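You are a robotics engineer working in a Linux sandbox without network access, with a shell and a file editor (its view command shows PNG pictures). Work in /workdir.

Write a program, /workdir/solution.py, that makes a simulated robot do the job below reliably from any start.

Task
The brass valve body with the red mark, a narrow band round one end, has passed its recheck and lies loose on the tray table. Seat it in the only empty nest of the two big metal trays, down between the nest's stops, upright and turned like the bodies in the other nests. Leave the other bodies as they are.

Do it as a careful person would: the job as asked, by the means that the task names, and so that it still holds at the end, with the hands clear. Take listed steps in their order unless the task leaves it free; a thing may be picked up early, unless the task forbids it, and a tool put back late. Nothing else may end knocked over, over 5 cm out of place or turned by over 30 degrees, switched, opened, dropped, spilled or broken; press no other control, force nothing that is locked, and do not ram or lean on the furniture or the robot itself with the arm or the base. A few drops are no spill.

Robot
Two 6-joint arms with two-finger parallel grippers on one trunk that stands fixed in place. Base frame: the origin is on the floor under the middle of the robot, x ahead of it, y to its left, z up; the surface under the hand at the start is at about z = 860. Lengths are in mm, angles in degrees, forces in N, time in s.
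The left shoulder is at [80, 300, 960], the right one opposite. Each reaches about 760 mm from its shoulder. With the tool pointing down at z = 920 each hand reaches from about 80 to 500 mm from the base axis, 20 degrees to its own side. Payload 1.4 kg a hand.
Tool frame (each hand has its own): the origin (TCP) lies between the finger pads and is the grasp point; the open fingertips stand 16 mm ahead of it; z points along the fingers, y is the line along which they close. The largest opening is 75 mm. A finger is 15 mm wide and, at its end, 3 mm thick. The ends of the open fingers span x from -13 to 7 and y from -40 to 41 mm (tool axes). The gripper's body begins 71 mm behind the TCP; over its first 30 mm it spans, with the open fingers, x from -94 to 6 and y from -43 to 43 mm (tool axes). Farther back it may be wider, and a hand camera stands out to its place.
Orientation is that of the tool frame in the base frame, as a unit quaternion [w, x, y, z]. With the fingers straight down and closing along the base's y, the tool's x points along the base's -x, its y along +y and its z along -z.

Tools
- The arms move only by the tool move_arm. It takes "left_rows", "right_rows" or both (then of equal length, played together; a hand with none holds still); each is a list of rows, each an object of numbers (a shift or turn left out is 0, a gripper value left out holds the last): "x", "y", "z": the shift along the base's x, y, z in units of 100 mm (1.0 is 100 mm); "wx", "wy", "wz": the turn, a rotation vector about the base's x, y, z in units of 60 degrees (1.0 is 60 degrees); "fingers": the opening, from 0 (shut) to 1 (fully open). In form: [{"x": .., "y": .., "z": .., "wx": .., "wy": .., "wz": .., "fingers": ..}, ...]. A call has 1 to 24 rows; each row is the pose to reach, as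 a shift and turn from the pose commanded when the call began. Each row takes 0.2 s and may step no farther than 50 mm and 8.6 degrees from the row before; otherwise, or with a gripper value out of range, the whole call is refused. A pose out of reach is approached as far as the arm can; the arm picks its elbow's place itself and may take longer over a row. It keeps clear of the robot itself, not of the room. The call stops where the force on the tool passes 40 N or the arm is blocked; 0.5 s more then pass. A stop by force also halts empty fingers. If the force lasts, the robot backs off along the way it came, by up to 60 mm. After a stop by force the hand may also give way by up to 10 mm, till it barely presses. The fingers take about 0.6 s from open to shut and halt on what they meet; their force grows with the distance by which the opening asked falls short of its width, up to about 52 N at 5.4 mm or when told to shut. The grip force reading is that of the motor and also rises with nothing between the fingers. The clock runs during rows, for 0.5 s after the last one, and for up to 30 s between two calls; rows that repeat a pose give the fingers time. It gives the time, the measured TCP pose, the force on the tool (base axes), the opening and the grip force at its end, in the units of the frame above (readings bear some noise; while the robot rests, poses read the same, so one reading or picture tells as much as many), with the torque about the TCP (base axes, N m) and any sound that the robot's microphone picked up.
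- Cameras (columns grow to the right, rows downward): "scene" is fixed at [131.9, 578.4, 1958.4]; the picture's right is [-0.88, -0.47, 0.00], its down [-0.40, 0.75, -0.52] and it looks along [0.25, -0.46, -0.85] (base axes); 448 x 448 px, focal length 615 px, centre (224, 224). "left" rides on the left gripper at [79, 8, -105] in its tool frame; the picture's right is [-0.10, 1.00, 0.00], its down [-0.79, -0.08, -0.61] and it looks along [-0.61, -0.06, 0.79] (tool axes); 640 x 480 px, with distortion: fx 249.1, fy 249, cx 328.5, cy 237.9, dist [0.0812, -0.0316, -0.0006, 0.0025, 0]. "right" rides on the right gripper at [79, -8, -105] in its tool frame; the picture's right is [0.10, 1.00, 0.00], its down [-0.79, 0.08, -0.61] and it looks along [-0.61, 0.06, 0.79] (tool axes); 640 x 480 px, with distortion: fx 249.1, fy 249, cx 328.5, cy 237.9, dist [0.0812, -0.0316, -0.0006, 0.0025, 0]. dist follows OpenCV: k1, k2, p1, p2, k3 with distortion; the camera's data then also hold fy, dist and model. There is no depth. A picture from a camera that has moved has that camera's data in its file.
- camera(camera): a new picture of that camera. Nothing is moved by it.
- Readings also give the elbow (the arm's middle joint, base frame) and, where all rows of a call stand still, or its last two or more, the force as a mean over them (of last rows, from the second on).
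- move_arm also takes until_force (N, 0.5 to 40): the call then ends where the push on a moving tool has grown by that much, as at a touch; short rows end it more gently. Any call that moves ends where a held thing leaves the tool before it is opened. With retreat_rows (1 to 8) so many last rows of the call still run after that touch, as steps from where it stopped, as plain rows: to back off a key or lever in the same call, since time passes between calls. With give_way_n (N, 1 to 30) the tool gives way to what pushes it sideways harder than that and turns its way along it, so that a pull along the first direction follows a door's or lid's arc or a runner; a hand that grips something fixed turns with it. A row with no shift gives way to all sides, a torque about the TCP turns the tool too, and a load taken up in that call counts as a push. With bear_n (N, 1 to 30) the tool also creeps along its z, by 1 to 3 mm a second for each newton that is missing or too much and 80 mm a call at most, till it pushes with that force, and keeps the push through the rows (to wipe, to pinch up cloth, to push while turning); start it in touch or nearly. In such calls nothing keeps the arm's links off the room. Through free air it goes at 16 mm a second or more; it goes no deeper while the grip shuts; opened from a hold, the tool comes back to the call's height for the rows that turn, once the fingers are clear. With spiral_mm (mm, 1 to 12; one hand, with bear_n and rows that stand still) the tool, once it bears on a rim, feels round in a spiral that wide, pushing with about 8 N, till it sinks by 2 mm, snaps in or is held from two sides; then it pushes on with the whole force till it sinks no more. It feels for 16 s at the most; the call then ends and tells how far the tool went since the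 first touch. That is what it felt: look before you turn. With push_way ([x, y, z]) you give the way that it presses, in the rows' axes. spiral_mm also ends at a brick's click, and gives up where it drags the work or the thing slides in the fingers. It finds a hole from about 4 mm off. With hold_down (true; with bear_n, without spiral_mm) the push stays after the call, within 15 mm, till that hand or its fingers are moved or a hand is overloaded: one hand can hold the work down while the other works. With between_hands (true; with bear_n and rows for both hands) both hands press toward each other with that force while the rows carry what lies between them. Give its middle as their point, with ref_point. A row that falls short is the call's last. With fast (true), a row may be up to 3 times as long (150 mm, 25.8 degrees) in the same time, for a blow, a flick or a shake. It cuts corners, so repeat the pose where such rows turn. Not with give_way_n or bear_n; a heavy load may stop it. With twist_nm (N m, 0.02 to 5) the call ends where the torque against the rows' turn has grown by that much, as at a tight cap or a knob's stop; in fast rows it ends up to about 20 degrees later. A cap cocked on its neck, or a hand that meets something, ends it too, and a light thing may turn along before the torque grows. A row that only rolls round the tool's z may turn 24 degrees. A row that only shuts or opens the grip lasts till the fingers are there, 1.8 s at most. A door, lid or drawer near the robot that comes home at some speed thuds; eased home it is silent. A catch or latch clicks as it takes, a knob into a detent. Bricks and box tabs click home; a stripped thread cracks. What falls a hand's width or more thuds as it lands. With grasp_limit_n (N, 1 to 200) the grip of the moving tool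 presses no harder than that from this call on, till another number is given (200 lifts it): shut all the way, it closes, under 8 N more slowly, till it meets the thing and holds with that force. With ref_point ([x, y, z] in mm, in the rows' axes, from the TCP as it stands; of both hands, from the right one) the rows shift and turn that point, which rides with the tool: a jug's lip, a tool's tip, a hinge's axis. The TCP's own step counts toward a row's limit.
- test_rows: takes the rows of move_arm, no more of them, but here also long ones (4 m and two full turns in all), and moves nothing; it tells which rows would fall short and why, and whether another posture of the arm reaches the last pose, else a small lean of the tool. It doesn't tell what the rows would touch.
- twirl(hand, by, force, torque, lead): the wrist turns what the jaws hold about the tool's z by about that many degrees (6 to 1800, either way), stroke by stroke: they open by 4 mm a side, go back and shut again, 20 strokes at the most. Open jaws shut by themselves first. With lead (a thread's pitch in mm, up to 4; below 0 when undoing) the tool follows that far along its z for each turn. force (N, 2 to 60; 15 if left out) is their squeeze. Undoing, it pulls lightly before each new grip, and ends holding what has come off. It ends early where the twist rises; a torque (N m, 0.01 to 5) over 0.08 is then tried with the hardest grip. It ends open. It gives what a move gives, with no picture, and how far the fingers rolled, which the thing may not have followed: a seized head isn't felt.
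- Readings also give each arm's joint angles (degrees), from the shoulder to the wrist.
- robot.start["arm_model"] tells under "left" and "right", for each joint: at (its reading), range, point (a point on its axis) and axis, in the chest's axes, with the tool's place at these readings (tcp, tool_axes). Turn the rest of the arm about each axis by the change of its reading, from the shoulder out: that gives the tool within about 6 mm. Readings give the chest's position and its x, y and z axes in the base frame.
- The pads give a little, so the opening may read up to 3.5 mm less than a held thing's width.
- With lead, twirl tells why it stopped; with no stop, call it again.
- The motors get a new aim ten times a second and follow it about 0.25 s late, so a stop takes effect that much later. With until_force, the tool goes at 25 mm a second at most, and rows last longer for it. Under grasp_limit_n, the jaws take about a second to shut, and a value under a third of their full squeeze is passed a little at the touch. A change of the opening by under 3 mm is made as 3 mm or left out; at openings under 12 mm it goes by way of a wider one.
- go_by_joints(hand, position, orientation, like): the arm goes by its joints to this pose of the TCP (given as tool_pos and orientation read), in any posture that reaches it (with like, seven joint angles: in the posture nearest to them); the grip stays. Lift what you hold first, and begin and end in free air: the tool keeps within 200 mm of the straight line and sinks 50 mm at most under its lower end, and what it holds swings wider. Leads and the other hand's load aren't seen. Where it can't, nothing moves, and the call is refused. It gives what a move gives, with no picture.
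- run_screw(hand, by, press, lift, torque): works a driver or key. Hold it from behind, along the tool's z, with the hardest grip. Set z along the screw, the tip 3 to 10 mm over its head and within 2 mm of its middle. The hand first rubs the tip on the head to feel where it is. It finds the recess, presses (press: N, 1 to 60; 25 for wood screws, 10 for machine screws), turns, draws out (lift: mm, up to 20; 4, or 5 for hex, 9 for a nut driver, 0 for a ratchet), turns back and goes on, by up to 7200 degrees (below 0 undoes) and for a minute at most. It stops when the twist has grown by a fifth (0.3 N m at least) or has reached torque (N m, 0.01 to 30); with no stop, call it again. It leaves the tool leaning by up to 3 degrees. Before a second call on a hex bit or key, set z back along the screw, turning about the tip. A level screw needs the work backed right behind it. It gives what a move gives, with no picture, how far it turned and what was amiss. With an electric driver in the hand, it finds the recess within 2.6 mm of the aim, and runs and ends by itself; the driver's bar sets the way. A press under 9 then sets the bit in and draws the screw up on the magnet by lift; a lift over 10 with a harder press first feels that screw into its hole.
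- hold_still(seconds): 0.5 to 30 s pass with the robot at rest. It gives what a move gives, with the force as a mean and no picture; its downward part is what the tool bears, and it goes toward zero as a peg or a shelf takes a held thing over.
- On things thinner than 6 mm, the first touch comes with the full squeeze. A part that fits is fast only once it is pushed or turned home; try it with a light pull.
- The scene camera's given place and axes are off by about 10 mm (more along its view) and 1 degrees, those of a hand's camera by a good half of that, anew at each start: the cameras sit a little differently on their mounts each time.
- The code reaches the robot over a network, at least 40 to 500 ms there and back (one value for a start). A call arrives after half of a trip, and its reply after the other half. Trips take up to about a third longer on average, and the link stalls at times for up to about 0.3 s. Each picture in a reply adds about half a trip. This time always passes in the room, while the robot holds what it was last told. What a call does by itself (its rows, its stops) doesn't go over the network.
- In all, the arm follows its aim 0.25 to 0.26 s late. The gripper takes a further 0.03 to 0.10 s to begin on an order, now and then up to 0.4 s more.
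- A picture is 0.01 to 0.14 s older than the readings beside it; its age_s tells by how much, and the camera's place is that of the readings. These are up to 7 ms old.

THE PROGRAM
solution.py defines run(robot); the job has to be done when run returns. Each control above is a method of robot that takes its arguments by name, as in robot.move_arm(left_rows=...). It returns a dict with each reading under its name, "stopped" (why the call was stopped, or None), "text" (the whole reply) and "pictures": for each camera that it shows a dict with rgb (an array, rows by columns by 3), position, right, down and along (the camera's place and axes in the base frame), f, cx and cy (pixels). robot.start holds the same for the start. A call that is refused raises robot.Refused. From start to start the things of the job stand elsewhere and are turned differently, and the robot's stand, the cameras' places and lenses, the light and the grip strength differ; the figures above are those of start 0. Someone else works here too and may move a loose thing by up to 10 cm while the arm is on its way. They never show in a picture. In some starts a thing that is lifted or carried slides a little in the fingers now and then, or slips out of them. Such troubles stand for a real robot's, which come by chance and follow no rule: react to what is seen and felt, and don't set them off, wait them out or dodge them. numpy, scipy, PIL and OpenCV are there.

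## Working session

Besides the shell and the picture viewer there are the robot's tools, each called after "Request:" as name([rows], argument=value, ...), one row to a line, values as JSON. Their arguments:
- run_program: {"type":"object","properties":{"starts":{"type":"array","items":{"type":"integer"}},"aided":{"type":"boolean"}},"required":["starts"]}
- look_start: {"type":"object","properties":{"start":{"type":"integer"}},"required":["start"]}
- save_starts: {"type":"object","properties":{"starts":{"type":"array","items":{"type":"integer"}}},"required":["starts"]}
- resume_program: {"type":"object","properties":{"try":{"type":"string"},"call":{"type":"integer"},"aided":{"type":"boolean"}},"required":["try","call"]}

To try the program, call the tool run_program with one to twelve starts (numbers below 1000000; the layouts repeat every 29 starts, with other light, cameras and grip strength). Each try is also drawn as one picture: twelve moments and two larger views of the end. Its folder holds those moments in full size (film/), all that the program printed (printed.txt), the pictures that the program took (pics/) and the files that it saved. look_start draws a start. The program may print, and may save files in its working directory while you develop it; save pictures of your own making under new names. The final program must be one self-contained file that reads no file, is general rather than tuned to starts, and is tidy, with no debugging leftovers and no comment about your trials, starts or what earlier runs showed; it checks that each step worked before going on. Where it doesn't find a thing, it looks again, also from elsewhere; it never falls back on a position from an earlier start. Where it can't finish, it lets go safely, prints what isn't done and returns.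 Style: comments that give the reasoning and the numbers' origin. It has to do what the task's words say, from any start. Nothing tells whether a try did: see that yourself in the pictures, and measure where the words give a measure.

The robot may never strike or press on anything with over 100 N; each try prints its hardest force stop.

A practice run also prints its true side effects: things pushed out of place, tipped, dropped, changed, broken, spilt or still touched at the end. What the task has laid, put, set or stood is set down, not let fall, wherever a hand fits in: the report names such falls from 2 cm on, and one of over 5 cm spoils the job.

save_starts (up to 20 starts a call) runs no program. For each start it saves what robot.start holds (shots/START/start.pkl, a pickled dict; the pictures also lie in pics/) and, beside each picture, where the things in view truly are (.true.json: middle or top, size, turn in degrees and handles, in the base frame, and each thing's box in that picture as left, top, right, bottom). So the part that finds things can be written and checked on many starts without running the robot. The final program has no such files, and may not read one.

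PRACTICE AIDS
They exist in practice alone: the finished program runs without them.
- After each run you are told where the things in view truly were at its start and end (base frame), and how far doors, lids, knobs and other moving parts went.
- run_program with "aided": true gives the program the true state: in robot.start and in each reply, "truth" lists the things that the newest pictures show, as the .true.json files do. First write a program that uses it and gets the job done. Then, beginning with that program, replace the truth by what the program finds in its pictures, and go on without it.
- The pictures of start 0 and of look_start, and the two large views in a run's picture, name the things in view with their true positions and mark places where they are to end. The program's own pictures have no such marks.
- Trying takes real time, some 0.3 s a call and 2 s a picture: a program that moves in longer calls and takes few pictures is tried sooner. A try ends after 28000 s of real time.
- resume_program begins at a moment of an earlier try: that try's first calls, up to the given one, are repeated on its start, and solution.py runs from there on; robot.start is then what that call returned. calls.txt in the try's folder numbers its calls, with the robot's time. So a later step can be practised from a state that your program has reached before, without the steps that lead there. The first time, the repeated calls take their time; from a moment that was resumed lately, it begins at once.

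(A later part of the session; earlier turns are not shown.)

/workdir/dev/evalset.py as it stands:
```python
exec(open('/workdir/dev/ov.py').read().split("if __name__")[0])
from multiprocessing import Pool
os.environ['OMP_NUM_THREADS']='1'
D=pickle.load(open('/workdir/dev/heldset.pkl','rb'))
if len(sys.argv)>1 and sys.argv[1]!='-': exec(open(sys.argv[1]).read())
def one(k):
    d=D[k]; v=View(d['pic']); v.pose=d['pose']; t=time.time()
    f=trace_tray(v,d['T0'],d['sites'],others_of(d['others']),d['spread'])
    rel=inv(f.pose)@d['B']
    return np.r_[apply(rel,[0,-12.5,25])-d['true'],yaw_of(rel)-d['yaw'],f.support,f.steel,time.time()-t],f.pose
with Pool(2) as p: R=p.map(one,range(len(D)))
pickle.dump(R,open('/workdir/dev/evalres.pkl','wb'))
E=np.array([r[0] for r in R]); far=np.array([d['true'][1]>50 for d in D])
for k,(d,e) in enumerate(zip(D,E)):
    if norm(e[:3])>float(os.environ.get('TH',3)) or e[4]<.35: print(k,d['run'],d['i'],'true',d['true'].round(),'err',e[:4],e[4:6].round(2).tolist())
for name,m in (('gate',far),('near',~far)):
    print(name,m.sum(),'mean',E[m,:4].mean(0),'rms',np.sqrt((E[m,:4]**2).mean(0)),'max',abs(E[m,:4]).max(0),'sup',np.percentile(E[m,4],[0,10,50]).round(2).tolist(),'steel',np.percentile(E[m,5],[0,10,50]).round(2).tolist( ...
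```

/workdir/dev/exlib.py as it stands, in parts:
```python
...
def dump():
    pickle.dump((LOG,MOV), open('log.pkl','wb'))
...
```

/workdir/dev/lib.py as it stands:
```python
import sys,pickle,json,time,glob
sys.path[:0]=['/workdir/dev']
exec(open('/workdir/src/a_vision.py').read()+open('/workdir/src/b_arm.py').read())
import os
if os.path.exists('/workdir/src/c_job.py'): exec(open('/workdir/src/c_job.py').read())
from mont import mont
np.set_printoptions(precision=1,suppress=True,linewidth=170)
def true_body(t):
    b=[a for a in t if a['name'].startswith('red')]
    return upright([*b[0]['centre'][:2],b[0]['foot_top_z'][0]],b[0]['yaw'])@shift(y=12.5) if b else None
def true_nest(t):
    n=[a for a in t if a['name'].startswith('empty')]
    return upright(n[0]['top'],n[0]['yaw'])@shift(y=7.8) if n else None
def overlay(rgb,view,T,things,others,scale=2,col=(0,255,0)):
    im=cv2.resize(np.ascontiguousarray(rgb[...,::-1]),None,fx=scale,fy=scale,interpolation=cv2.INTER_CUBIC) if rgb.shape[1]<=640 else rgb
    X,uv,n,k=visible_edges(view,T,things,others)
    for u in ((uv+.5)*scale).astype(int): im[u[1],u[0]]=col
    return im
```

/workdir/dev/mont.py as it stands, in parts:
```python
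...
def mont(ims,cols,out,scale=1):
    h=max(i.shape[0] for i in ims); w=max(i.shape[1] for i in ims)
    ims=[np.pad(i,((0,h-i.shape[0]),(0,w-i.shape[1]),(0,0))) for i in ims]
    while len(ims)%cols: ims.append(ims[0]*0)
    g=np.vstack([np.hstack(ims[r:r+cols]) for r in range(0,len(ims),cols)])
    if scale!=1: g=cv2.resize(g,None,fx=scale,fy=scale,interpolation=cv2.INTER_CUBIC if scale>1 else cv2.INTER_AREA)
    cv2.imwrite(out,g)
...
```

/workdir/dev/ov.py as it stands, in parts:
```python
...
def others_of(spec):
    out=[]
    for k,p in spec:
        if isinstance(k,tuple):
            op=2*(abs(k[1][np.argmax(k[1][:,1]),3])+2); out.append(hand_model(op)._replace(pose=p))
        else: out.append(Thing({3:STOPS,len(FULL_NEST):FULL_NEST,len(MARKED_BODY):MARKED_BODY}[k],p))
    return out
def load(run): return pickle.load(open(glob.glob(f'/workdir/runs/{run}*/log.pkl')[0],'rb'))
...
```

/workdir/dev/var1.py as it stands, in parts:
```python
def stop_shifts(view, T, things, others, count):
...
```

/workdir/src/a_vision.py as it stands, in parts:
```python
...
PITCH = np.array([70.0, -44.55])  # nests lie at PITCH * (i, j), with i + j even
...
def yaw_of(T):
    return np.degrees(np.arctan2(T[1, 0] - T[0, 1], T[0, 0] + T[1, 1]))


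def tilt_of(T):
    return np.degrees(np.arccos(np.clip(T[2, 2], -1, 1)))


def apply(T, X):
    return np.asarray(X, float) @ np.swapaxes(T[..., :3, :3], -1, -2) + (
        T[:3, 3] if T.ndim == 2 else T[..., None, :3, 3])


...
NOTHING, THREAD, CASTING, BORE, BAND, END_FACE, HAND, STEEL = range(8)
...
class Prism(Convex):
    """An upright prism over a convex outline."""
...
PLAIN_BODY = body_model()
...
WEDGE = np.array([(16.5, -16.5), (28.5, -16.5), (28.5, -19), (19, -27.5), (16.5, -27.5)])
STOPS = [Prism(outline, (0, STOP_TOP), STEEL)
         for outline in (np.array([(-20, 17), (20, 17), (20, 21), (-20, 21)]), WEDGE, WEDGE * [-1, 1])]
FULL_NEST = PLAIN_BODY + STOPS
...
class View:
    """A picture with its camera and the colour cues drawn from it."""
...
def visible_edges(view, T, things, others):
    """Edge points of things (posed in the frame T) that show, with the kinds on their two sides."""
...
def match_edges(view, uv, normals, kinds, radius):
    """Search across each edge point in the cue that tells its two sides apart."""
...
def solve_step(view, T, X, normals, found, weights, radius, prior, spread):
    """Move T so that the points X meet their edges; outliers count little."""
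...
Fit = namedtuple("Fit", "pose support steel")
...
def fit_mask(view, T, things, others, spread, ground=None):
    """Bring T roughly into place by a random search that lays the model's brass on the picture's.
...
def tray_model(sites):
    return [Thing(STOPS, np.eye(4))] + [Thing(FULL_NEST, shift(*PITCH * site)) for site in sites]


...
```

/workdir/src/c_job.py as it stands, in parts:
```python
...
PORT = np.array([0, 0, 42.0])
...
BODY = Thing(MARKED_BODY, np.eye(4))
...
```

View /workdir/dev/a.png

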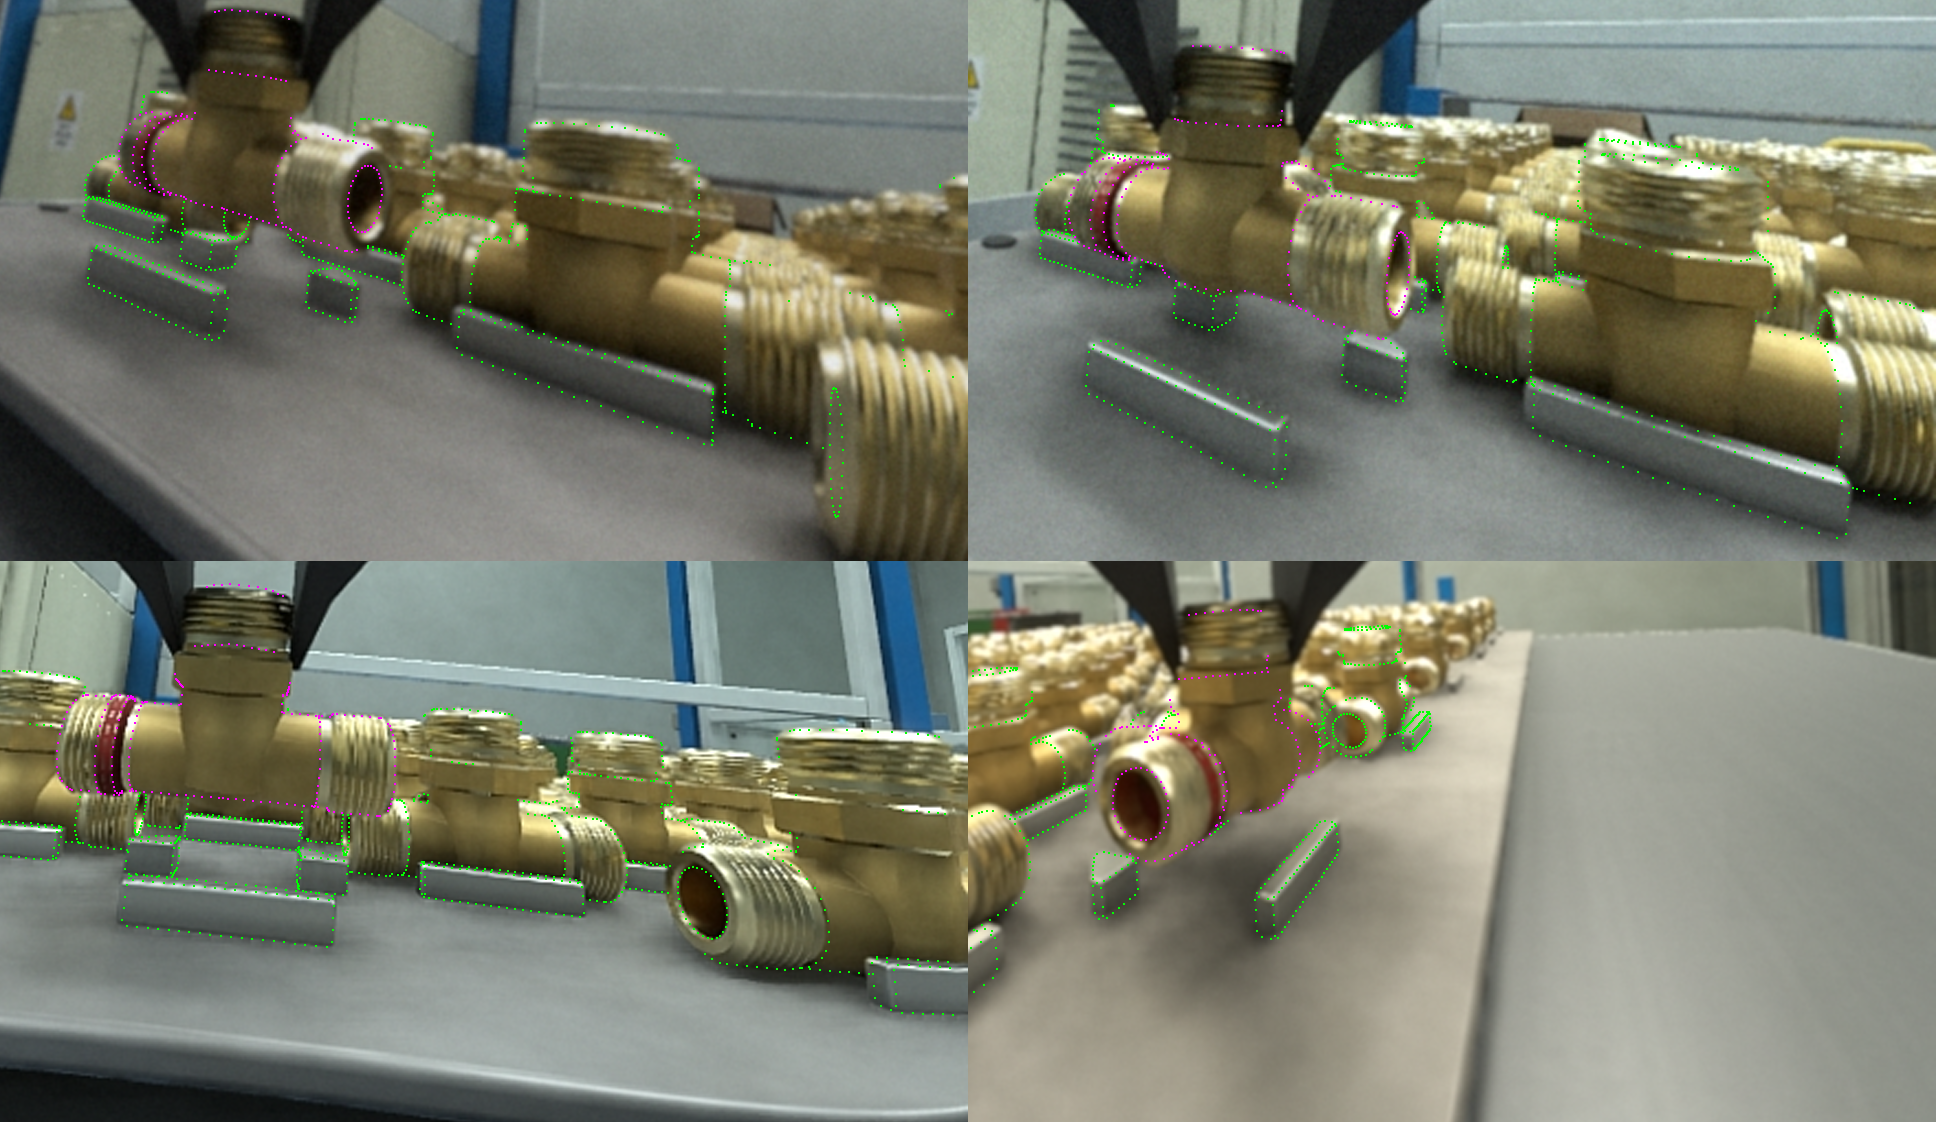

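```bash
cd /workdir; cat > dev/var2.py <<'EOF'
exec(open('/workdir/dev/var1.py').read())
E=lambda k,d: float(os.environ.get(k,d))
if E('ST',8)!=8:
    STOPS[:] = [Prism(outline, (0, E('ST',8)), STEEL) for outline in (np.array([(-20, 17), (20, 17), (20, 21), (-20, 21)]), WEDGE, WEDGE * [-1, 1])]
    FULL_NEST[:] = PLAIN_BODY + STOPS
def fit_edges(view, T, things, others, radii, spread=(15, 15, 15, 8, 8, 8), prior=None):
    prior = T if prior is None else prior
    for radius in radii:
        X, uv, normals, kinds = visible_edges(view, T, things, others)
        if len(X) < 30:
            return Fit(T, 0.0, 0.0)
        found, weights, steel = match_edges(view, uv, normals, kinds, radius)
        trust = np.where(steel, E('SW',3), np.minimum(apply(T, X)[:, 2] / T[2, 3], 1) ** E('P',2))
        T, met = solve_step(view, T, X, normals, found, weights * trust, radius, prior, spread)
    own = steel & (abs(X[:, :2]) < 30).all(1)
    return Fit(T, trust[met & ~steel].sum() / max(trust[~steel].sum(), 30), met[own].sum() / max(own.sum(), 10))

def trace_tray(view, T, sites, others, spread):
    things, centres = tray_model(sites), PITCH * [(0, 0), *sites]
    def on_tray(X):
        return norm(X[:, None, :2] - centres, axis=2).min(1) < 50
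    M = fit_mask(view, T, things, others, spread, on_tray)
    fits = [fit_edges(view, M, things, others, (5, 3, 2, 2))]
    fits += [fit_edges(view, S, things, others, (3, 3, 2, 2), (6,6,6,2,2,2)) for S in stop_shifts(view, T, things, others, int(E('N',2)))]
    return max(fits, key=lambda f: f.support + E('K',1)*f.steel)
EOF
export OMP_NUM_THREADS=1; python3 dev/evalset.py dev/var2.py;  ST=7.3 TH=9 python3 dev/evalset.py dev/var2.py | tail -2; K=0.3 TH=9 python3 dev/evalset.py dev/var2.py | tail -2
```

```text
22 013_start11 75 true [ 1. 99. 39.] err [-0.6 -2.5 -3.7  0.8] [0.64, 0.0]
23 013_start11 80 true [  3. -10.  48.] err [ 1.  -4.3 -2.7  0.5] [0.63, 0.7]
24 013_start11 86 true [ 1. -9. 44.] err [ 0.5 -3.4 -2.2 -0.2] [0.64, 0.69]
25 013_start11 93 true [-3. -9. 28.] err [ 0.5 -3.6 -2.7 -0.7] [0.62, 0.95]
34 013_start28 77 true [ 2. 99. 43.] err [-3.5 -0.6  1.  -1.1] [0.38, 0.81]
42 014_start10 89 true [ -3. 101.  44.] err [ 3.  -0.8  0.6 -0.1] [0.48, 0.78]
43 014_start10 93 true [ -1. -12.  44.] err [ 3.5 -1.7  0.2  0.1] [0.5, 0.6]
44 014_start10 101 true [ -2. -15.  28.] err [ 0.2 -0.2  0.4 -1.4] [0.3, 0.76]
45 014_start10 138 true [-5. 99. 45.] err [ 2.5 -0.9  2.2  0.3] [0.47, 0.67]
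48 014_start10 155 true [ -6. -12.  27.] err [ 2.9 -1.3 -0.4 -0.7] [0.48, 0.91]
53 014_start2 76 true [ -8. 104.  42.] err [ 2.9 -1.8 -0.6  2.9] [0.47, 0.79]
54 014_start2 80 true [ -4. -13.  44.] err [ 5.  -4.6 -0.1  2.1] [0.41, 0.61]
56 014_start2 113 true [  0. -14.  44.] err [ 2.4 -2.7 -0.2 -1.1] [0.43, 0.61]
58 014_start2 125 true [ -4. -10.  27.] err [ 2.2 -2.1 -0.3 -1.4] [0.39, 0.57]
59 014_start22 108 true [-1. 99. 42.] err [-2.5 -1.9  0.4 -0.2] [0.49, 0.69]
62 014_start22 211 true [ 1. 94. 43.] err [-2.5 -1.1  1.6  0.6] [0.51, 0.81]
63 014_start22 218 true [-4. -7. 42.] err [-1.7 -6.7 -4.3  8. ] [0.36, 0.76]
72 014_start4 97 true [ -1. -13.  45.] err [ 0.   2.1  0.7 -1.1] [0.32, 0.69]
74 014_start4 137 true [ 2. -8. 43.] err [ 2.7 -1.9 -0.5  1.4] [0.49, 0.79]
75 014_start4 141 true [ -4. -10.  44.] err [ 3.  -2.   0.2  0.3] [0.48, 0.86]
80 014_start6 89 true [  5. -10.  45.] err [ 2.1 -2.2  0.4  0.5] [0.4, 0.63]
81 014_start6 122 true [ 2. 97. 42.] err [0.8 1.8 2.7 0.1] [0.4, 0.72]
84 014_start6 169 true [-9. 91. 40.] err [-1.2 12.1  5.4  0. ] [0.26, 0.94]
86 014_start9 70 true [-4. 97. 44.] err [1.  1.6 2.6 0.1] [0.6, 0.79]
gate 26 mean [0.  0.9 1.1 0.3] rms [1.8 2.8 1.9 0.9] max [ 3.5 12.1  5.4  2.9] sup [0.26, 0.42, 0.48] steel [0.0, 0.6, 0.78] t 2.47
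near 64 mean [ 0.7 -0.7  0.  -0.2] rms [1.5 1.6 0.9 1.3] max [5.  6.7 4.3 8. ] sup [0.3, 0.39, 0.5] steel [0.52, 0.6, 0.7] t 2.77
gate 26 mean [-0.1  0.9  1.   0.3] rms [2.  2.6 1.9 0.8] max [3.7 9.  3.4 2.8] sup [0.25, 0.37, 0.46] steel [0.0, 0.63, 0.81] t 3.11
near 64 mean [ 0.7 -0.4 -0.  -0.2] rms [1.5 1.5 0.9 1.3] max [4.9 7.1 5.2 7.7] sup [0.33, 0.37, 0.44] steel [0.55, 0.64, 0.79] t 3.53
gate 26 mean [0.1 0.5 0.9 0.3] rms [1.8 1.5 1.6 0.9] max [3.5 2.7 3.7 2.9] sup [0.38, 0.45, 0.48] steel [0.0, 0.6, 0.76] t 2.36
near 64 mean [ 0.8 -0.7  0.  -0.2] rms [1.5 1.6 0.9 1.3] max [5.  6.7 4.3 8. ] sup [0.3, 0.39, 0.5] steel [0.52, 0.6, 0.7] t 2.69
```

```bash
cd /workdir; cat > dev/t17.py <<'EOF'
exec(open('/workdir/dev/ov.py').read().split("if __name__")[0])
L=load('014_start2/../014_start2') if 0 else pickle.load(open('/workdir/runs/014_start2/log.pkl','rb'))
e=L[80]; t=L[e[1]][3]
print(len(t))
for a in t[:4]: print(a)
print(set(a['name'] for a in t))
print([a for a in t if a['name'].startswith(('red','empty'))])
EOF
python3 dev/t17.py; grep -n "HOLD\|fingers\|PLAN" runs/014_start2/trace.txt runs/014_start10/trace.txt runs/014_start4/trace.txt | cut -c1-170
```

```text
16
{'name': 'red-marked valve body', 'centre': [646.0, 7.0, 924.0], 'size': [76.0, 51.0, 51.0], 'yaw': 86.0, 'tilt': 5, 'foot_top_z': [895.0, 952.0]}
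{'name': 'empty tray nest', 'top': [641.0, 11.0, 880.0], 'size': [84.0, 68.0], 'yaw': 90.0}
{'name': 'brass valve body', 'centre': [690.0, -59.0, 905.0], 'size': [76.0, 51.0, 51.0], 'yaw': 91.0, 'tilt': 0, 'foot_top_z': [880.0, 931.0]}
{'name': 'brass valve body', 'centre': [690.0, 81.0, 905.0], 'size': [76.0, 51.0, 51.0], 'yaw': 92.0, 'tilt': 0, 'foot_top_z': [880.0, 931.0]}
{'brass valve body', 'empty tray nest', 'red-marked valve body'}
[{'name': 'red-marked valve body', 'centre': [646.0, 7.0, 924.0], 'size': [76.0, 51.0, 51.0], 'yaw': 86.0, 'tilt': 5, 'foot_top_z': [895.0, 952.0]}, {'name': 'empty tray nest', 'top': [641.0, 11.0, 880.0], 'size': [84.0, 68.0], 'yaw': 90.0}]
runs/014_start2/trace.txt:23:PLAN body [483.8 -66.4 860.1] -55 right turn 50 lean 25 (array([434.9, -86.6, 859.9]), 25)
runs/014_start2/trace.txt:32:PLAN body [482.5 -68.4 860.2] -55 right turn 40 lean 25 (array([434.9, -86.6, 859.9]), 25)
runs/014_start2/trace.txt:42:  fingers 0 26.2 51.1 [483.6 -73.2 906.1]
runs/014_start2/trace.txt:47:  HOLD [-0.1  0.1 46.1] [42.  -0.3 25.1] in nest 
runs/014_start2/trace.txt:56:  fingers 1 74.9 0.0 [436.3 -87.2 906.2]
runs/014_start2/trace.txt:65:PLAN body [441.9 -86.8 859.9] 27 right turn 300 lean 56 nest
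runs/014_start2/trace.txt:82:PLAN body [433.5 -89.6 860.4] 25 right turn 300 lean 56 nest
runs/014_start2/trace.txt:91:  fingers 0 28.1 51.0 [429.5 -84.2 901.2]
runs/014_start2/trace.txt:96:  HOLD [-2.8  4.4 40.6] [-61.    0.3  55.4] in nest 
runs/014_start2/trace.txt:102:  HOLD [-4.3  6.5 40.7] [-50.9  -3.1  59.2] in nest [ -1.8 115.5  16.8   1.6  -2.8 -10.1]
runs/014_start2/trace.txt:110:  fingers 1 74.5 0.1 [550.4  14.2 945.2]
runs/014_start2/trace.txt:119:PLAN body [545.8  25.5 859. ] 72 right turn 300 lean 56 nest
runs/014_start2/trace.txt:128:PLAN body [544.2  23.6 860.6] 72 right turn 300 lean 56 nest
runs/014_start2/trace.txt:137:  fingers 0 28.1 51.3 [542.3  21.5 902.5]
runs/014_start2/trace.txt:142:  HOLD [-2.6  5.1 41.8] [-59.9  -0.5  56. ] in nest 
runs/014_start2/trace.txt:148:  HOLD [-3.7  6.  41.6] [-58.8  -0.2  56.3] in nest [  1.5 107.8  20.6  -2.3  -1.4  -1.3]
runs/014_start2/trace.txt:155:  HOLD [-4.6  6.5 42.2] [-57.6  -0.5  57. ] in nest [ 3.5 -4.4 18.5 -1.4 -1.4 -2.2]
runs/014_start2/trace.txt:162:  HOLD [-4.7  6.1 42. ] [-57.3   0.   56.6] in nest [ 1.8  0.8 18.  -4.4 -1.5 -0.3]
runs/014_start2/trace.txt:172:  HOLD [-4.7  6.  42. ] [-57.1   0.   56.3] in nest [-1.1  0.1  1.2 -2.4 -2.  -0.2]
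runs/014_start2/trace.txt:174:  fingers 1 74.9 0.0 [645.5   5.6 921.8]
runs/014_start10/trace.txt:23:PLAN body [552.1 -76.4 860.1] -82 right turn 90 lean 35 (array([426.5, -87.2, 860. ]), 8)
runs/014_start10/trace.txt:37:PLAN body [549.7  -0.6 860.4] -74 right turn 90 lean 42 (array([426.5, -87.2, 860. ]), 6)
runs/014_start10/trace.txt:46:PLAN body [547.7   4.2 860.4] -72 right turn 90 lean 42 (array([426.5, -87.2, 860. ]), 8)
runs/014_start10/trace.txt:53:  fingers 0 26.2 59.2 [548.3   2.7 904.9]
runs/014_start10/trace.txt:58:  HOLD [ 0.1  0.6 43.4] [89.3 -0.6 42.4] in nest 
runs/014_start10/trace.txt:68:  fingers 1 75.0 0.0 [425.8 -87.1 904.9]
runs/014_start10/trace.txt:77:PLAN body [429.4 -88.8 860. ] 7 right turn 310 lean 56 nest
runs/014_start10/trace.txt:94:PLAN body [428.7 -87.7 860.4] 9 right turn 310 lean 56 nest
runs/014_start10/trace.txt:103:  fingers 0 26.5 58.7 [423.  -81.8 899.1]
runs/014_start10/trace.txt:108:  HOLD [-4.   3.2 39.1] [-47.7  -0.1  55.6] in nest 
runs/014_start10/trace.txt:114:  HOLD [-4.   3.3 39.1] [-47.6  -0.2  55.7] in nest [ -0.4 113.   19.5  -2.6  -2.   -0.7]
runs/014_start10/trace.txt:120:  HOLD [-3.8  2.8 39.1] [-47.6   0.   55.4] in nest [ 1.7  1.  19.4 -2.7 -1.6 -1.7]
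runs/014_start10/trace.txt:141:  fingers 1 75.0 0.0 [541.7  -5.8 907.8]
runs/014_start10/trace.txt:150:PLAN body [538.1  -6.6 859.7] 91 right turn 300 lean 56 nest
runs/014_start10/trace.txt:159:PLAN body [539.   -6.7 859.7] 91 right turn 300 lean 56 nest
runs/014_start10/trace.txt:169:  fingers 0 27.8 59.6 [537.9  -9.6 902.3]
runs/014_start10/trace.txt:174:  HOLD [-2.7  3.3 42.2] [-59.3  -0.1  55.8] in nest 
runs/014_start10/trace.txt:180:  HOLD [-3.   3.9 42.3] [-60.   -0.1  55.8] in nest [ -2.5 110.2  22.   -2.2  -2.3   2.5]
runs/014_start10/trace.txt:188:  HOLD [-2.9  3.  42.5] [-58.5   0.1  55.4] in nest [ 2.7  0.2 17.8 -3.7 -0.9 -2.9]
runs/014_start10/trace.txt:194:  HOLD [-2.9  2.5 42.5] [-58.2   0.4  55.3] in nest [-1.1 -0.6 16.8 -1.8 -1.8  0.8]
runs/014_start10/trace.txt:204:  HOLD [-3.   2.6 42.4] [-58.8   0.5  55.5] in nest [-3.4 -1.1  1.1 -3.2 -1.3  0.4]
runs/014_start10/trace.txt:206:  fingers 1 74.5 0.0 [650.6  -3.9 921.3]
runs/014_start4/trace.txt:23:PLAN body [449.2 -20.5 860.1] -136 right turn 200 lean 25 (array([376.9, -88.3, 859.9]), 134)
runs/014_start4/trace.txt:38:PLAN body [494.1 -69.9 860.4] -135 right turn 190 lean 25 (array([376.9, -88.3, 859.9]), 135)
runs/014_start4/trace.txt:47:PLAN body [501.4 -80.2 860.2] -136 right turn 190 lean 25 (array([376.9, -88.3, 859.9]), 134)
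runs/014_start4/trace.txt:56:  fingers 0 26.2 59.7 [501.9 -79.  904.9]
runs/014_start4/trace.txt:61:  HOLD [-2.5  0.1 45. ] [-176.7   -0.7   24. ] in nest 
runs/014_start4/trace.txt:71:  fingers 1 75.1 0.0 [378.5 -90.1 905.8]
runs/014_start4/trace.txt:80:PLAN body [375.2 -79.5 860.1] 129 right turn 310 lean 56 nest
runs/014_start4/trace.txt:97:PLAN body [378.  -84.1 860.9] 133 right turn 310 lean 56 nest
runs/014_start4/trace.txt:106:  fingers 0 26.5 59.9 [379.3 -92.4 901.6]
runs/014_start4/trace.txt:111:  HOLD [-1.9  1.4 41.2] [-47.4  -0.2  55.3] in nest 
runs/014_start4/trace.txt:117:  HOLD [-2.3  1.4 41.5] [-47.6  -0.2  55.8] in nest [ -4.6 108.2  18.5  -2.   -1.9   0.1]
runs/014_start4/trace.txt:123:  HOLD [-1.7  1.1 41.4] [-46.9  -0.3  55.8] in nest [ 4.5  2.6 20.2 -2.1 -2.1 -0.6]
runs/014_start4/trace.txt:136:  fingers 1 75.1 0.1 [544.5  -9.  903. ]
runs/014_start4/trace.txt:145:PLAN body [549.9  -7.9 858.6] 90 right turn 300 lean 56 nest
runs/014_start4/trace.txt:154:PLAN body [547.9  -7.9 860.1] 89 right turn 300 lean 56 nest
runs/014_start4/trace.txt:163:  fingers 0 27.9 59.5 [544.   -9.8 903.6]
runs/014_start4/trace.txt:168:  HOLD [-2.9  4.5 43.8] [-60.4  -0.1  55.6] in nest 
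runs/014_start4/trace.txt:175:  HOLD [-3.2  4.5 43.7] [-60.4   0.3  55.3] in nest [ -5.9 108.5  22.2  -3.5  -2.    0.3]
runs/014_start4/trace.txt:183:  HOLD [-2.9  3.5 44.3] [-57.1  -0.1  54.3] in nest [ 6.   1.5 17.  -3.2 -1.6 -3.6]
runs/014_start4/trace.txt:189:  HOLD [-2.9  3.2 44.3] [-56.9   0.1  54.1] in nest [-0.4 -0.3 18.7 -2.8 -1.6 -0.6]
runs/014_start4/trace.txt:199:  HOLD [-3.   2.9 44.2] [-56.5   0.7  54.1] in nest [-1.1 -0.5  0.7 -3.  -1.4 -0.4]
runs/014_start4/trace.txt:201:  fingers 1 75.1 0.0 [645.8  -7.6 922.7]
```

```bash
cd /workdir; cat > dev/mkset.py <<'EOF'
# collect held-over-tray pictures with truth -> dev/heldset.pkl
exec(open('/workdir/dev/ov.py').read().split("if __name__")[0])
out=[]
for d in sorted(glob.glob('/workdir/runs/01*/log.pkl')+glob.glob('/workdir/runs/0[2-9]*/log.pkl')):
    L=pickle.load(open(d,'rb')); run=d.split('/')[-2]; N=None; k=0; op=75; first=None
    for i,e in enumerate(L):
        if e[0]=='move':
            op=e[8]
            if op>50: first=None
        if e[0]=='body' and op<50 and first is None: first=e
        if e[0]=='pic' and e[3] and true_nest(e[3]) is not None: N=true_nest(e[3])
        if e[0]=='tray' and L[i-1][0]=='body' and L[i-1][1]==e[1]:
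            t=L[e[1]][3]
            b=[a for a in t or [] if a['name'].startswith('red')]
            if not b or N is None: continue
            k+=1
            if k>9: break
            out.append(dict(run=run,i=i,pic=L[e[1]][2],pose=e[2],T0=e[3],T=e[4],others=e[5],sites=e[7],spread=e[6],B0=L[i-1][3],B=L[i-1][4],Bpick=first[3],Bfirst=first[4],tilt=b[0]['tilt'],true=apply(inv(N),b[0]['centre']),yaw=(b[0]['yaw']-yaw_of(N)+180)%360-180))
pickle.dump(out,open('/workdir/dev/heldset.pkl','wb')); print(len(out))
EOF
python3 dev/mkset.py; export OMP_NUM_THREADS=1; K=0.3 TH=9 python3 dev/evalset.py dev/var2.py | tail -2
cat > dev/t18.py <<'EOF'
exec(open('/workdir/dev/ov.py').read().split("if __name__")[0])
D=pickle.load(open('/workdir/dev/heldset.pkl','rb')); R=pickle.load(open('/workdir/dev/evalres.pkl','rb'))
def err(d,N,B):
    rel=inv(N)@B
    e=apply(rel,[0,-12.5,25])-d['true']; v=apply(rel,PORT)-inv(N)[:3,3]; v=v[:2]/norm(v[:2])
    return np.r_[e[:2]@v, e[1]*v[0]-e[0]*v[1], e[2], yaw_of(rel)-d['yaw'], tilt_of(rel)-d['tilt']]
for k,(d,r) in enumerate(zip(D,R)):
    if d['true'][1]>50: continue
    print(k,d['run'][4:],'B',err(d,r[1],d['B']),'first',err(d,r[1],d['Bfirst']),'pick',err(d,r[1],d['Bpick']))
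EOF
python3 dev/t18.py
```

```text
90
gate 26 mean [0.1 0.5 0.9 0.3] rms [1.8 1.5 1.6 0.9] max [3.5 2.7 3.7 2.9] sup [0.38, 0.45, 0.48] steel [0.0, 0.6, 0.76] t 3.26
near 64 mean [ 0.8 -0.7  0.  -0.2] rms [1.5 1.6 0.9 1.3] max [5.  6.7 4.3 8. ] sup [0.3, 0.39, 0.5] steel [0.52, 0.6, 0.7] t 3.72
1 start18 B [-0.3  0.3  0.2  0.5  1.6] first [0.1 0.3 0.1 0.1 0.5] pick [-0.5  0.5 -0.1 -0.3  0.5]
2 start18 B [-0.6 -0.8  0.6  0.7 -1.3] first [-0.4 -0.7  0.4  0.6 -0.9] pick [-1.1 -0.4  0.3  0.2 -0.7]
4 start5 B [ 0.   0.3  0.3 -0.9  0.9] first [0.1 0.5 0.4 1.5 0.9] pick [ 0.   1.2 -0.   4.2  0.6]
5 start5 B [-0.2  0.7 -0.2 -1.   1.7] first [ 0.1  0.9 -0.   1.   1.8] pick [ 0.   1.6 -0.5  3.7  1.6]
6 start5 B [-0.3  0.6  0.2  0.5  0.6] first [0.  0.9 0.5 1.6 0.6] pick [-0.   1.6  0.1  4.3  0.4]
7 start5 B [-0.5  0.4 -0.6 -0.9  1.4] first [-0.1  0.7 -0.4  0.8  1.6] pick [-0.2  1.3 -0.8  3.5  1.3]
8 start5 B [0.4 0.3 0.4 0.7 0.2] first [0.8 0.6 0.7 2.1 0.6] pick [0.8 1.2 0.2 4.8 0.4]
9 start5 B [-0.  -0.3  0.1 -0.6 -0.3] first [0.6 0.2 0.5 1.3 0.6] pick [0.5 0.9 0.  3.9 0.4]
10 start5 B [-1.2  1.2  0.2 -0.1  1.2] first [-0.   1.3  0.3  1.8  1.2] pick [-0.   2.  -0.1  4.5  1. ]
11 start5 B [-0.4  0.3  0.   0.9  0.6] first [0.4 0.7 0.3 2.2 0.9] pick [ 0.4  1.4 -0.2  4.9  0.7]
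13 start0 B [-0.5 -0.1  0.   0.7  1.4] first [ 0.4 -0.1  0.2  0.5  1. ] pick [ 0.6 -0.1  0.6 -0.   1.2]
14 start0 B [ 0.2  0.5 -0.1 -0.8  1.5] first [ 0.3  0.6  0.1 -0.3  1.2] pick [ 0.6  0.6  0.5 -0.9  1.4]
16 start1 B [ 1.3 -1.   0.2 -1.   0.2] first [ 1.3 -1.2  0.2 -3.1 -0. ] pick [ 1.3 -0.8 -0.8 -3.1  0.1]
17 start1 B [ 1.2 -1.3  0.3 -1.1  0.6] first [ 1.4 -1.7  0.4 -4.1  0.4] pick [ 1.4 -1.4 -0.5 -4.1  0.5]
19 start7 B [-0.6  0.9  0.9 -1.2  1. ] first [-0.6  0.8  1.1 -1.7  0.8] pick [ 0.4  0.2  1.1 -5.   0.9]
20 start7 B [-0.2  0.4 -0.  -0.9  1.9] first [ 0.2 -0.2  0.4 -3.5  1.4] pick [ 1.2 -0.8  0.4 -6.8  1.5]
21 start7 B [-0.4  0.2  0.8 -1.   1.6] first [-0.  -0.4  1.1 -4.   1. ] pick [ 0.9 -1.   1.1 -7.2  1.1]
23 start11 B [ 4.3  0.8 -2.7  0.5 -6.8] first [0.9 0.9 4.3 0.  2.9] pick [ 2.   0.9  2.1 -0.5  2. ]
24 start11 B [ 3.4  0.2 -2.2 -0.2 -6.8] first [ 0.1  0.5  4.6 -0.3  2.8] pick [ 1.2  0.4  2.5 -0.8  1.9]
25 start11 B [ 3.6  0.3 -2.7 -0.7 -5.8] first [ 0.4  0.6  4.3 -0.7  3.7] pick [ 1.5  0.5  2.2 -1.2  2.9]
27 start12 B [ 0.8  0.3 -0.3  0.   1.9] first [ 1.7  0.2 -0.  -0.6  1.5] pick [ 2.4  0.4 -0.1 -0.5  2.1]
28 start12 B [0.1 0.2 0.4 0.1 1.9] first [ 1.5  0.2  0.6 -0.5  1.4] pick [ 2.2  0.4  0.5 -0.5  1.9]
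29 start12 B [ 0.5  0.7 -0.5 -0.4  1.2] first [ 1.2  0.7 -0.2 -0.5  0.8] pick [ 1.9  1.  -0.3 -0.5  1.4]
31 start14 B [ 1.  -0.1  1.   0.3 -0.9] first [ 1.6  0.3  1.6  2.2 -1.4] pick [ 1.7  0.3  0.5  2.  -1.4]
32 start14 B [0.7 0.3 0.7 0.6 0.5] first [1.4 0.8 1.6 3.1 1.2] pick [1.6 0.8 0.5 2.9 0.7]
33 start14 B [-0.1  0.9 -0.4 -0.2  1.9] first [0.9 1.4 0.3 2.4 2.8] pick [ 1.2  1.4 -0.7  2.2  2.5]
35 start28 B [ 1.  -1.5  1.  -0.4 -0.2] first [ 1.6 -0.8  1.1 -0.1  0. ] pick [ 2.2 -0.9  1.3 -2.8  0.1]
36 start28 B [ 1.7 -0.8  0.9 -0.6 -0.6] first [ 2.6 -0.1  0.9 -0.8  0.6] pick [ 3.1 -0.2  1.1 -3.4  0.3]
37 start28 B [ 0.8 -1.2  0.4 -0.2 -0.6] first [ 1.7 -0.6  0.3 -0.4  0.9] pick [ 2.3 -0.7  0.5 -3.   0.5]
39 start8 B [ 0.6  0.3  0.2 -0.1  1.3] first [ 0.8  0.1  0.2 -0.   1.1] pick [ 1.5  0.1 -2.1  0.2  0.8]
40 start8 B [ 0.3  1.   0.3 -0.4  1. ] first [ 0.7  0.9  0.4 -0.   0.7] pick [ 1.4  0.9 -1.9  0.2  0.4]
41 start8 B [ 0.4  0.6  0.4 -1.2  0.7] first [ 1.   0.6  0.4 -0.5  0.4] pick [ 1.7  0.6 -1.8 -0.2  0.1]
43 start10 B [3.7 1.1 0.2 0.1 0.1] first [ 4.1  1.   0.2  0.2 -0.2] pick [ 4.4  0.5 -1.4  2.5  0. ]
44 start10 B [ 0.3 -0.   0.4 -1.4  1.3] first [ 0.8 -0.2  0.2 -1.   0.7] pick [ 1.1 -0.8 -1.3  1.3  0.8]
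46 start10 B [ 2.6  0.6  0.1 -0.8 -0. ] first [ 2.7  0.5  0.3 -0.  -0.4] pick [ 2.3 -0.2 -0.2  0.1 -0.6]
47 start10 B [ 2.1  0.7 -0.1 -1.5  0.6] first [ 2.7  0.6  0.  -0.4  0.3] pick [ 2.3 -0.1 -0.5 -0.2 -0.1]
48 start10 B [ 2.8  1.5 -0.4 -0.7  1.5] first [ 3.2  1.2 -0.3 -0.2  1.2] pick [ 2.8  0.6 -0.8 -0.   0.9]
50 start13 B [-0.2 -0.2  0.8 -0.  -1.4] first [ 0.2  0.1  0.7  0.5 -1.1] pick [ 0.8  0.1  0.4  0.1 -0. ]
51 start13 B [ 0.  -0.4  0.6 -0.1 -1.5] first [ 0.3 -0.1  0.6  0.9 -0.6] pick [ 0.9 -0.   0.3  0.5  0.5]
52 start13 B [ 0.   0.3  0.4 -1.2 -0.9] first [-0.2  0.7  0.3 -0.3 -1.3] pick [ 0.5  0.7  0.  -0.7 -0.2]
54 start2 B [ 6.8  0.8 -0.1  2.1 -2.4] first [ 6.9  2.7  1.6 12.5  1.9] pick [ 6.9  2.3  1.1 12.   1.6]
56 start2 B [ 3.6  0.6 -0.2 -1.1 -1.1] first [ 1.8  0.4  0.4  1.2 -0.1] pick [ 2.   0.6 -0.1  1.7 -0.3]
57 start2 B [ 2.7  0.8  0.5 -1.3 -0.4] first [1.1 0.6 0.7 1.3 0.2] pick [1.2 0.8 0.1 1.8 0.1]
58 start2 B [ 3.   0.6 -0.3 -1.4  1.2] first [ 1.4  0.4 -0.2  1.5  1.6] pick [ 1.6  0.6 -0.8  1.9  1.4]
60 start22 B [1.2 0.6 0.1 0.2 0.1] first [ 1.3  0.8  0.2  0.2 -0.6] pick [ 1.9  1.   0.6  1.  -0.8]
63 start22 B [ 4.9  4.9 -4.3  8.   7.9] first [ 2.7  1.9  0.4 11.5  0.4] pick [ 2.9  2.5 -0.4 11.7  0.6]
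65 start3 B [ 0.1  0.9  0.2 -0.5  0.3] first [ 0.7  1.   0.3 -0.6  0.3] pick [ 0.5  1.  -0.1 -0.4  0.7]
66 start3 B [ 0.4  0.8  0.4 -0.2  0.9] first [ 1.2  1.   0.5 -0.2  0.7] pick [ 1.   0.9  0.1 -0.1  1.1]
67 start3 B [-0.4  0.9  0.6 -0.1  1.3] first [ 0.8  1.   0.7 -0.   0.8] pick [0.6 1.  0.4 0.1 1.2]
68 start3 B [-0.7  1.2 -0.2 -0.2  1.3] first [ 0.7  1.3  0.  -0.1  0.6] pick [ 0.5  1.3 -0.4  0.   1. ]
69 start3 B [-0.1  1.1 -0.2 -0.   1.5] first [ 0.9  1.2 -0.1 -0.2  0.6] pick [ 0.7  1.2 -0.5  0.   1. ]
71 start4 B [ 1.4  1.6  0.3 -0.8  0. ] first [ 1.9  1.6  0.6 -0.4  0.5] pick [ 2.6  1.4  0.4  1.8 -0.1]
72 start4 B [ 1.1  0.8  0.3 -0.6 -0.4] first [ 2.   1.   0.6  0.1 -0.1] pick [ 2.7  0.8  0.4  2.3 -0.7]
74 start4 B [ 3.   1.1 -0.5  1.4  1.6] first [ 3.8  1.4 -0.3  4.7  0.3] pick [ 3.6  1.  -0.3  4.1 -0.2]
75 start4 B [3.4 1.1 0.2 0.3 1.2] first [ 4.4  1.4  0.3  3.8 -0.3] pick [ 4.2  1.   0.3  3.3 -0.9]
76 start4 B [2.1 1.3 0.3 0.6 2.3] first [3.2 1.5 0.4 4.5 0.8] pick [3.1 1.1 0.3 3.9 0.2]
78 start6 B [ 1.1  0.2  0.6 -0.5 -0.4] first [ 1.   0.4  1.  -1.5  0.2] pick [ 0.2  0.1  0.8 -0.7 -0.5]
80 start6 B [3.  0.6 0.4 0.5 2.3] first [4.1 0.8 0.5 1.  0.2] pick [4.3 0.4 0.6 1.2 0.1]
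82 start6 B [ 1.2  0.5  0.9 -0.4 -0.2] first [ 2.4  0.4  1.1  0.2 -0.3] pick [ 2.8  0.3  0.6  0.4 -0.5]
83 start6 B [ 0.6  0.4  0.6 -1.1  0.7] first [ 1.4  0.4  0.7 -0.4 -0.3] pick [ 1.8  0.3  0.2 -0.2  0.2]
85 start6 B [ 2.8  1.  -0.1  0.6  0.9] first [ 2.   0.6 -0.1  0.3  0.7] pick [ 2.5  0.6 -1.4  0.9 -0.3]
87 start9 B [ 0.9  1.1  0.5 -1.1  1.2] first [ 1.6  1.2  0.6 -1.9  0.2] pick [ 1.4  0.7 -0.3 -0.8  0.1]
88 start9 B [ 1.1  1.5  0.1 -2.3 -0. ] first [ 1.6  1.4  0.3 -1.9 -0.2] pick [ 1.4  0.9 -0.6 -0.8 -0.2]
89 start9 B [ 1.1  0.6 -0.4 -1.7  1.2] first [ 1.6  0.4 -0.2 -1.5  0.9] pick [ 1.4 -0.1 -1.1 -0.4  0.9]
```

```bash
cd /workdir; cat > dev/zoomset.py <<'EOF'
exec(open('/workdir/dev/ov.py').read().split("if __name__")[0])
D=pickle.load(open('/workdir/dev/heldset.pkl','rb')); R=pickle.load(open('/workdir/dev/evalres.pkl','rb')); ims=[]; S=4.5
for k in map(int,sys.argv[1:]):
    d=D[k]; v=View(d['pic']); v.pose=d['pose']; oth=others_of(d['others'])
    im=cv2.resize(np.ascontiguousarray(d['pic']['rgb'][...,::-1]),None,fx=S,fy=S,interpolation=cv2.INTER_CUBIC)
    im=np.clip(im*(130/np.median(im)),0,255).astype(np.uint8)
    for T,th,o,col in ((R[k][1],tray_model(d['sites']),oth,(0,255,0)),(d['B'],[BODY],oth[:1],(255,0,255))):
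        for u in ((visible_edges(v,T,th,o)[1]+.5)*S).astype(int): im[u[1]:u[1]+2,u[0]:u[0]+2]=col
    im=im[::-1,::-1]; ims.append(im[int(290*S):int(445*S),int(220*S):int(630*S)])
mont(ims,1,'/workdir/dev/a.png')
EOF
python3 dev/zoomset.py 43 75
```

```text
(no output)
```

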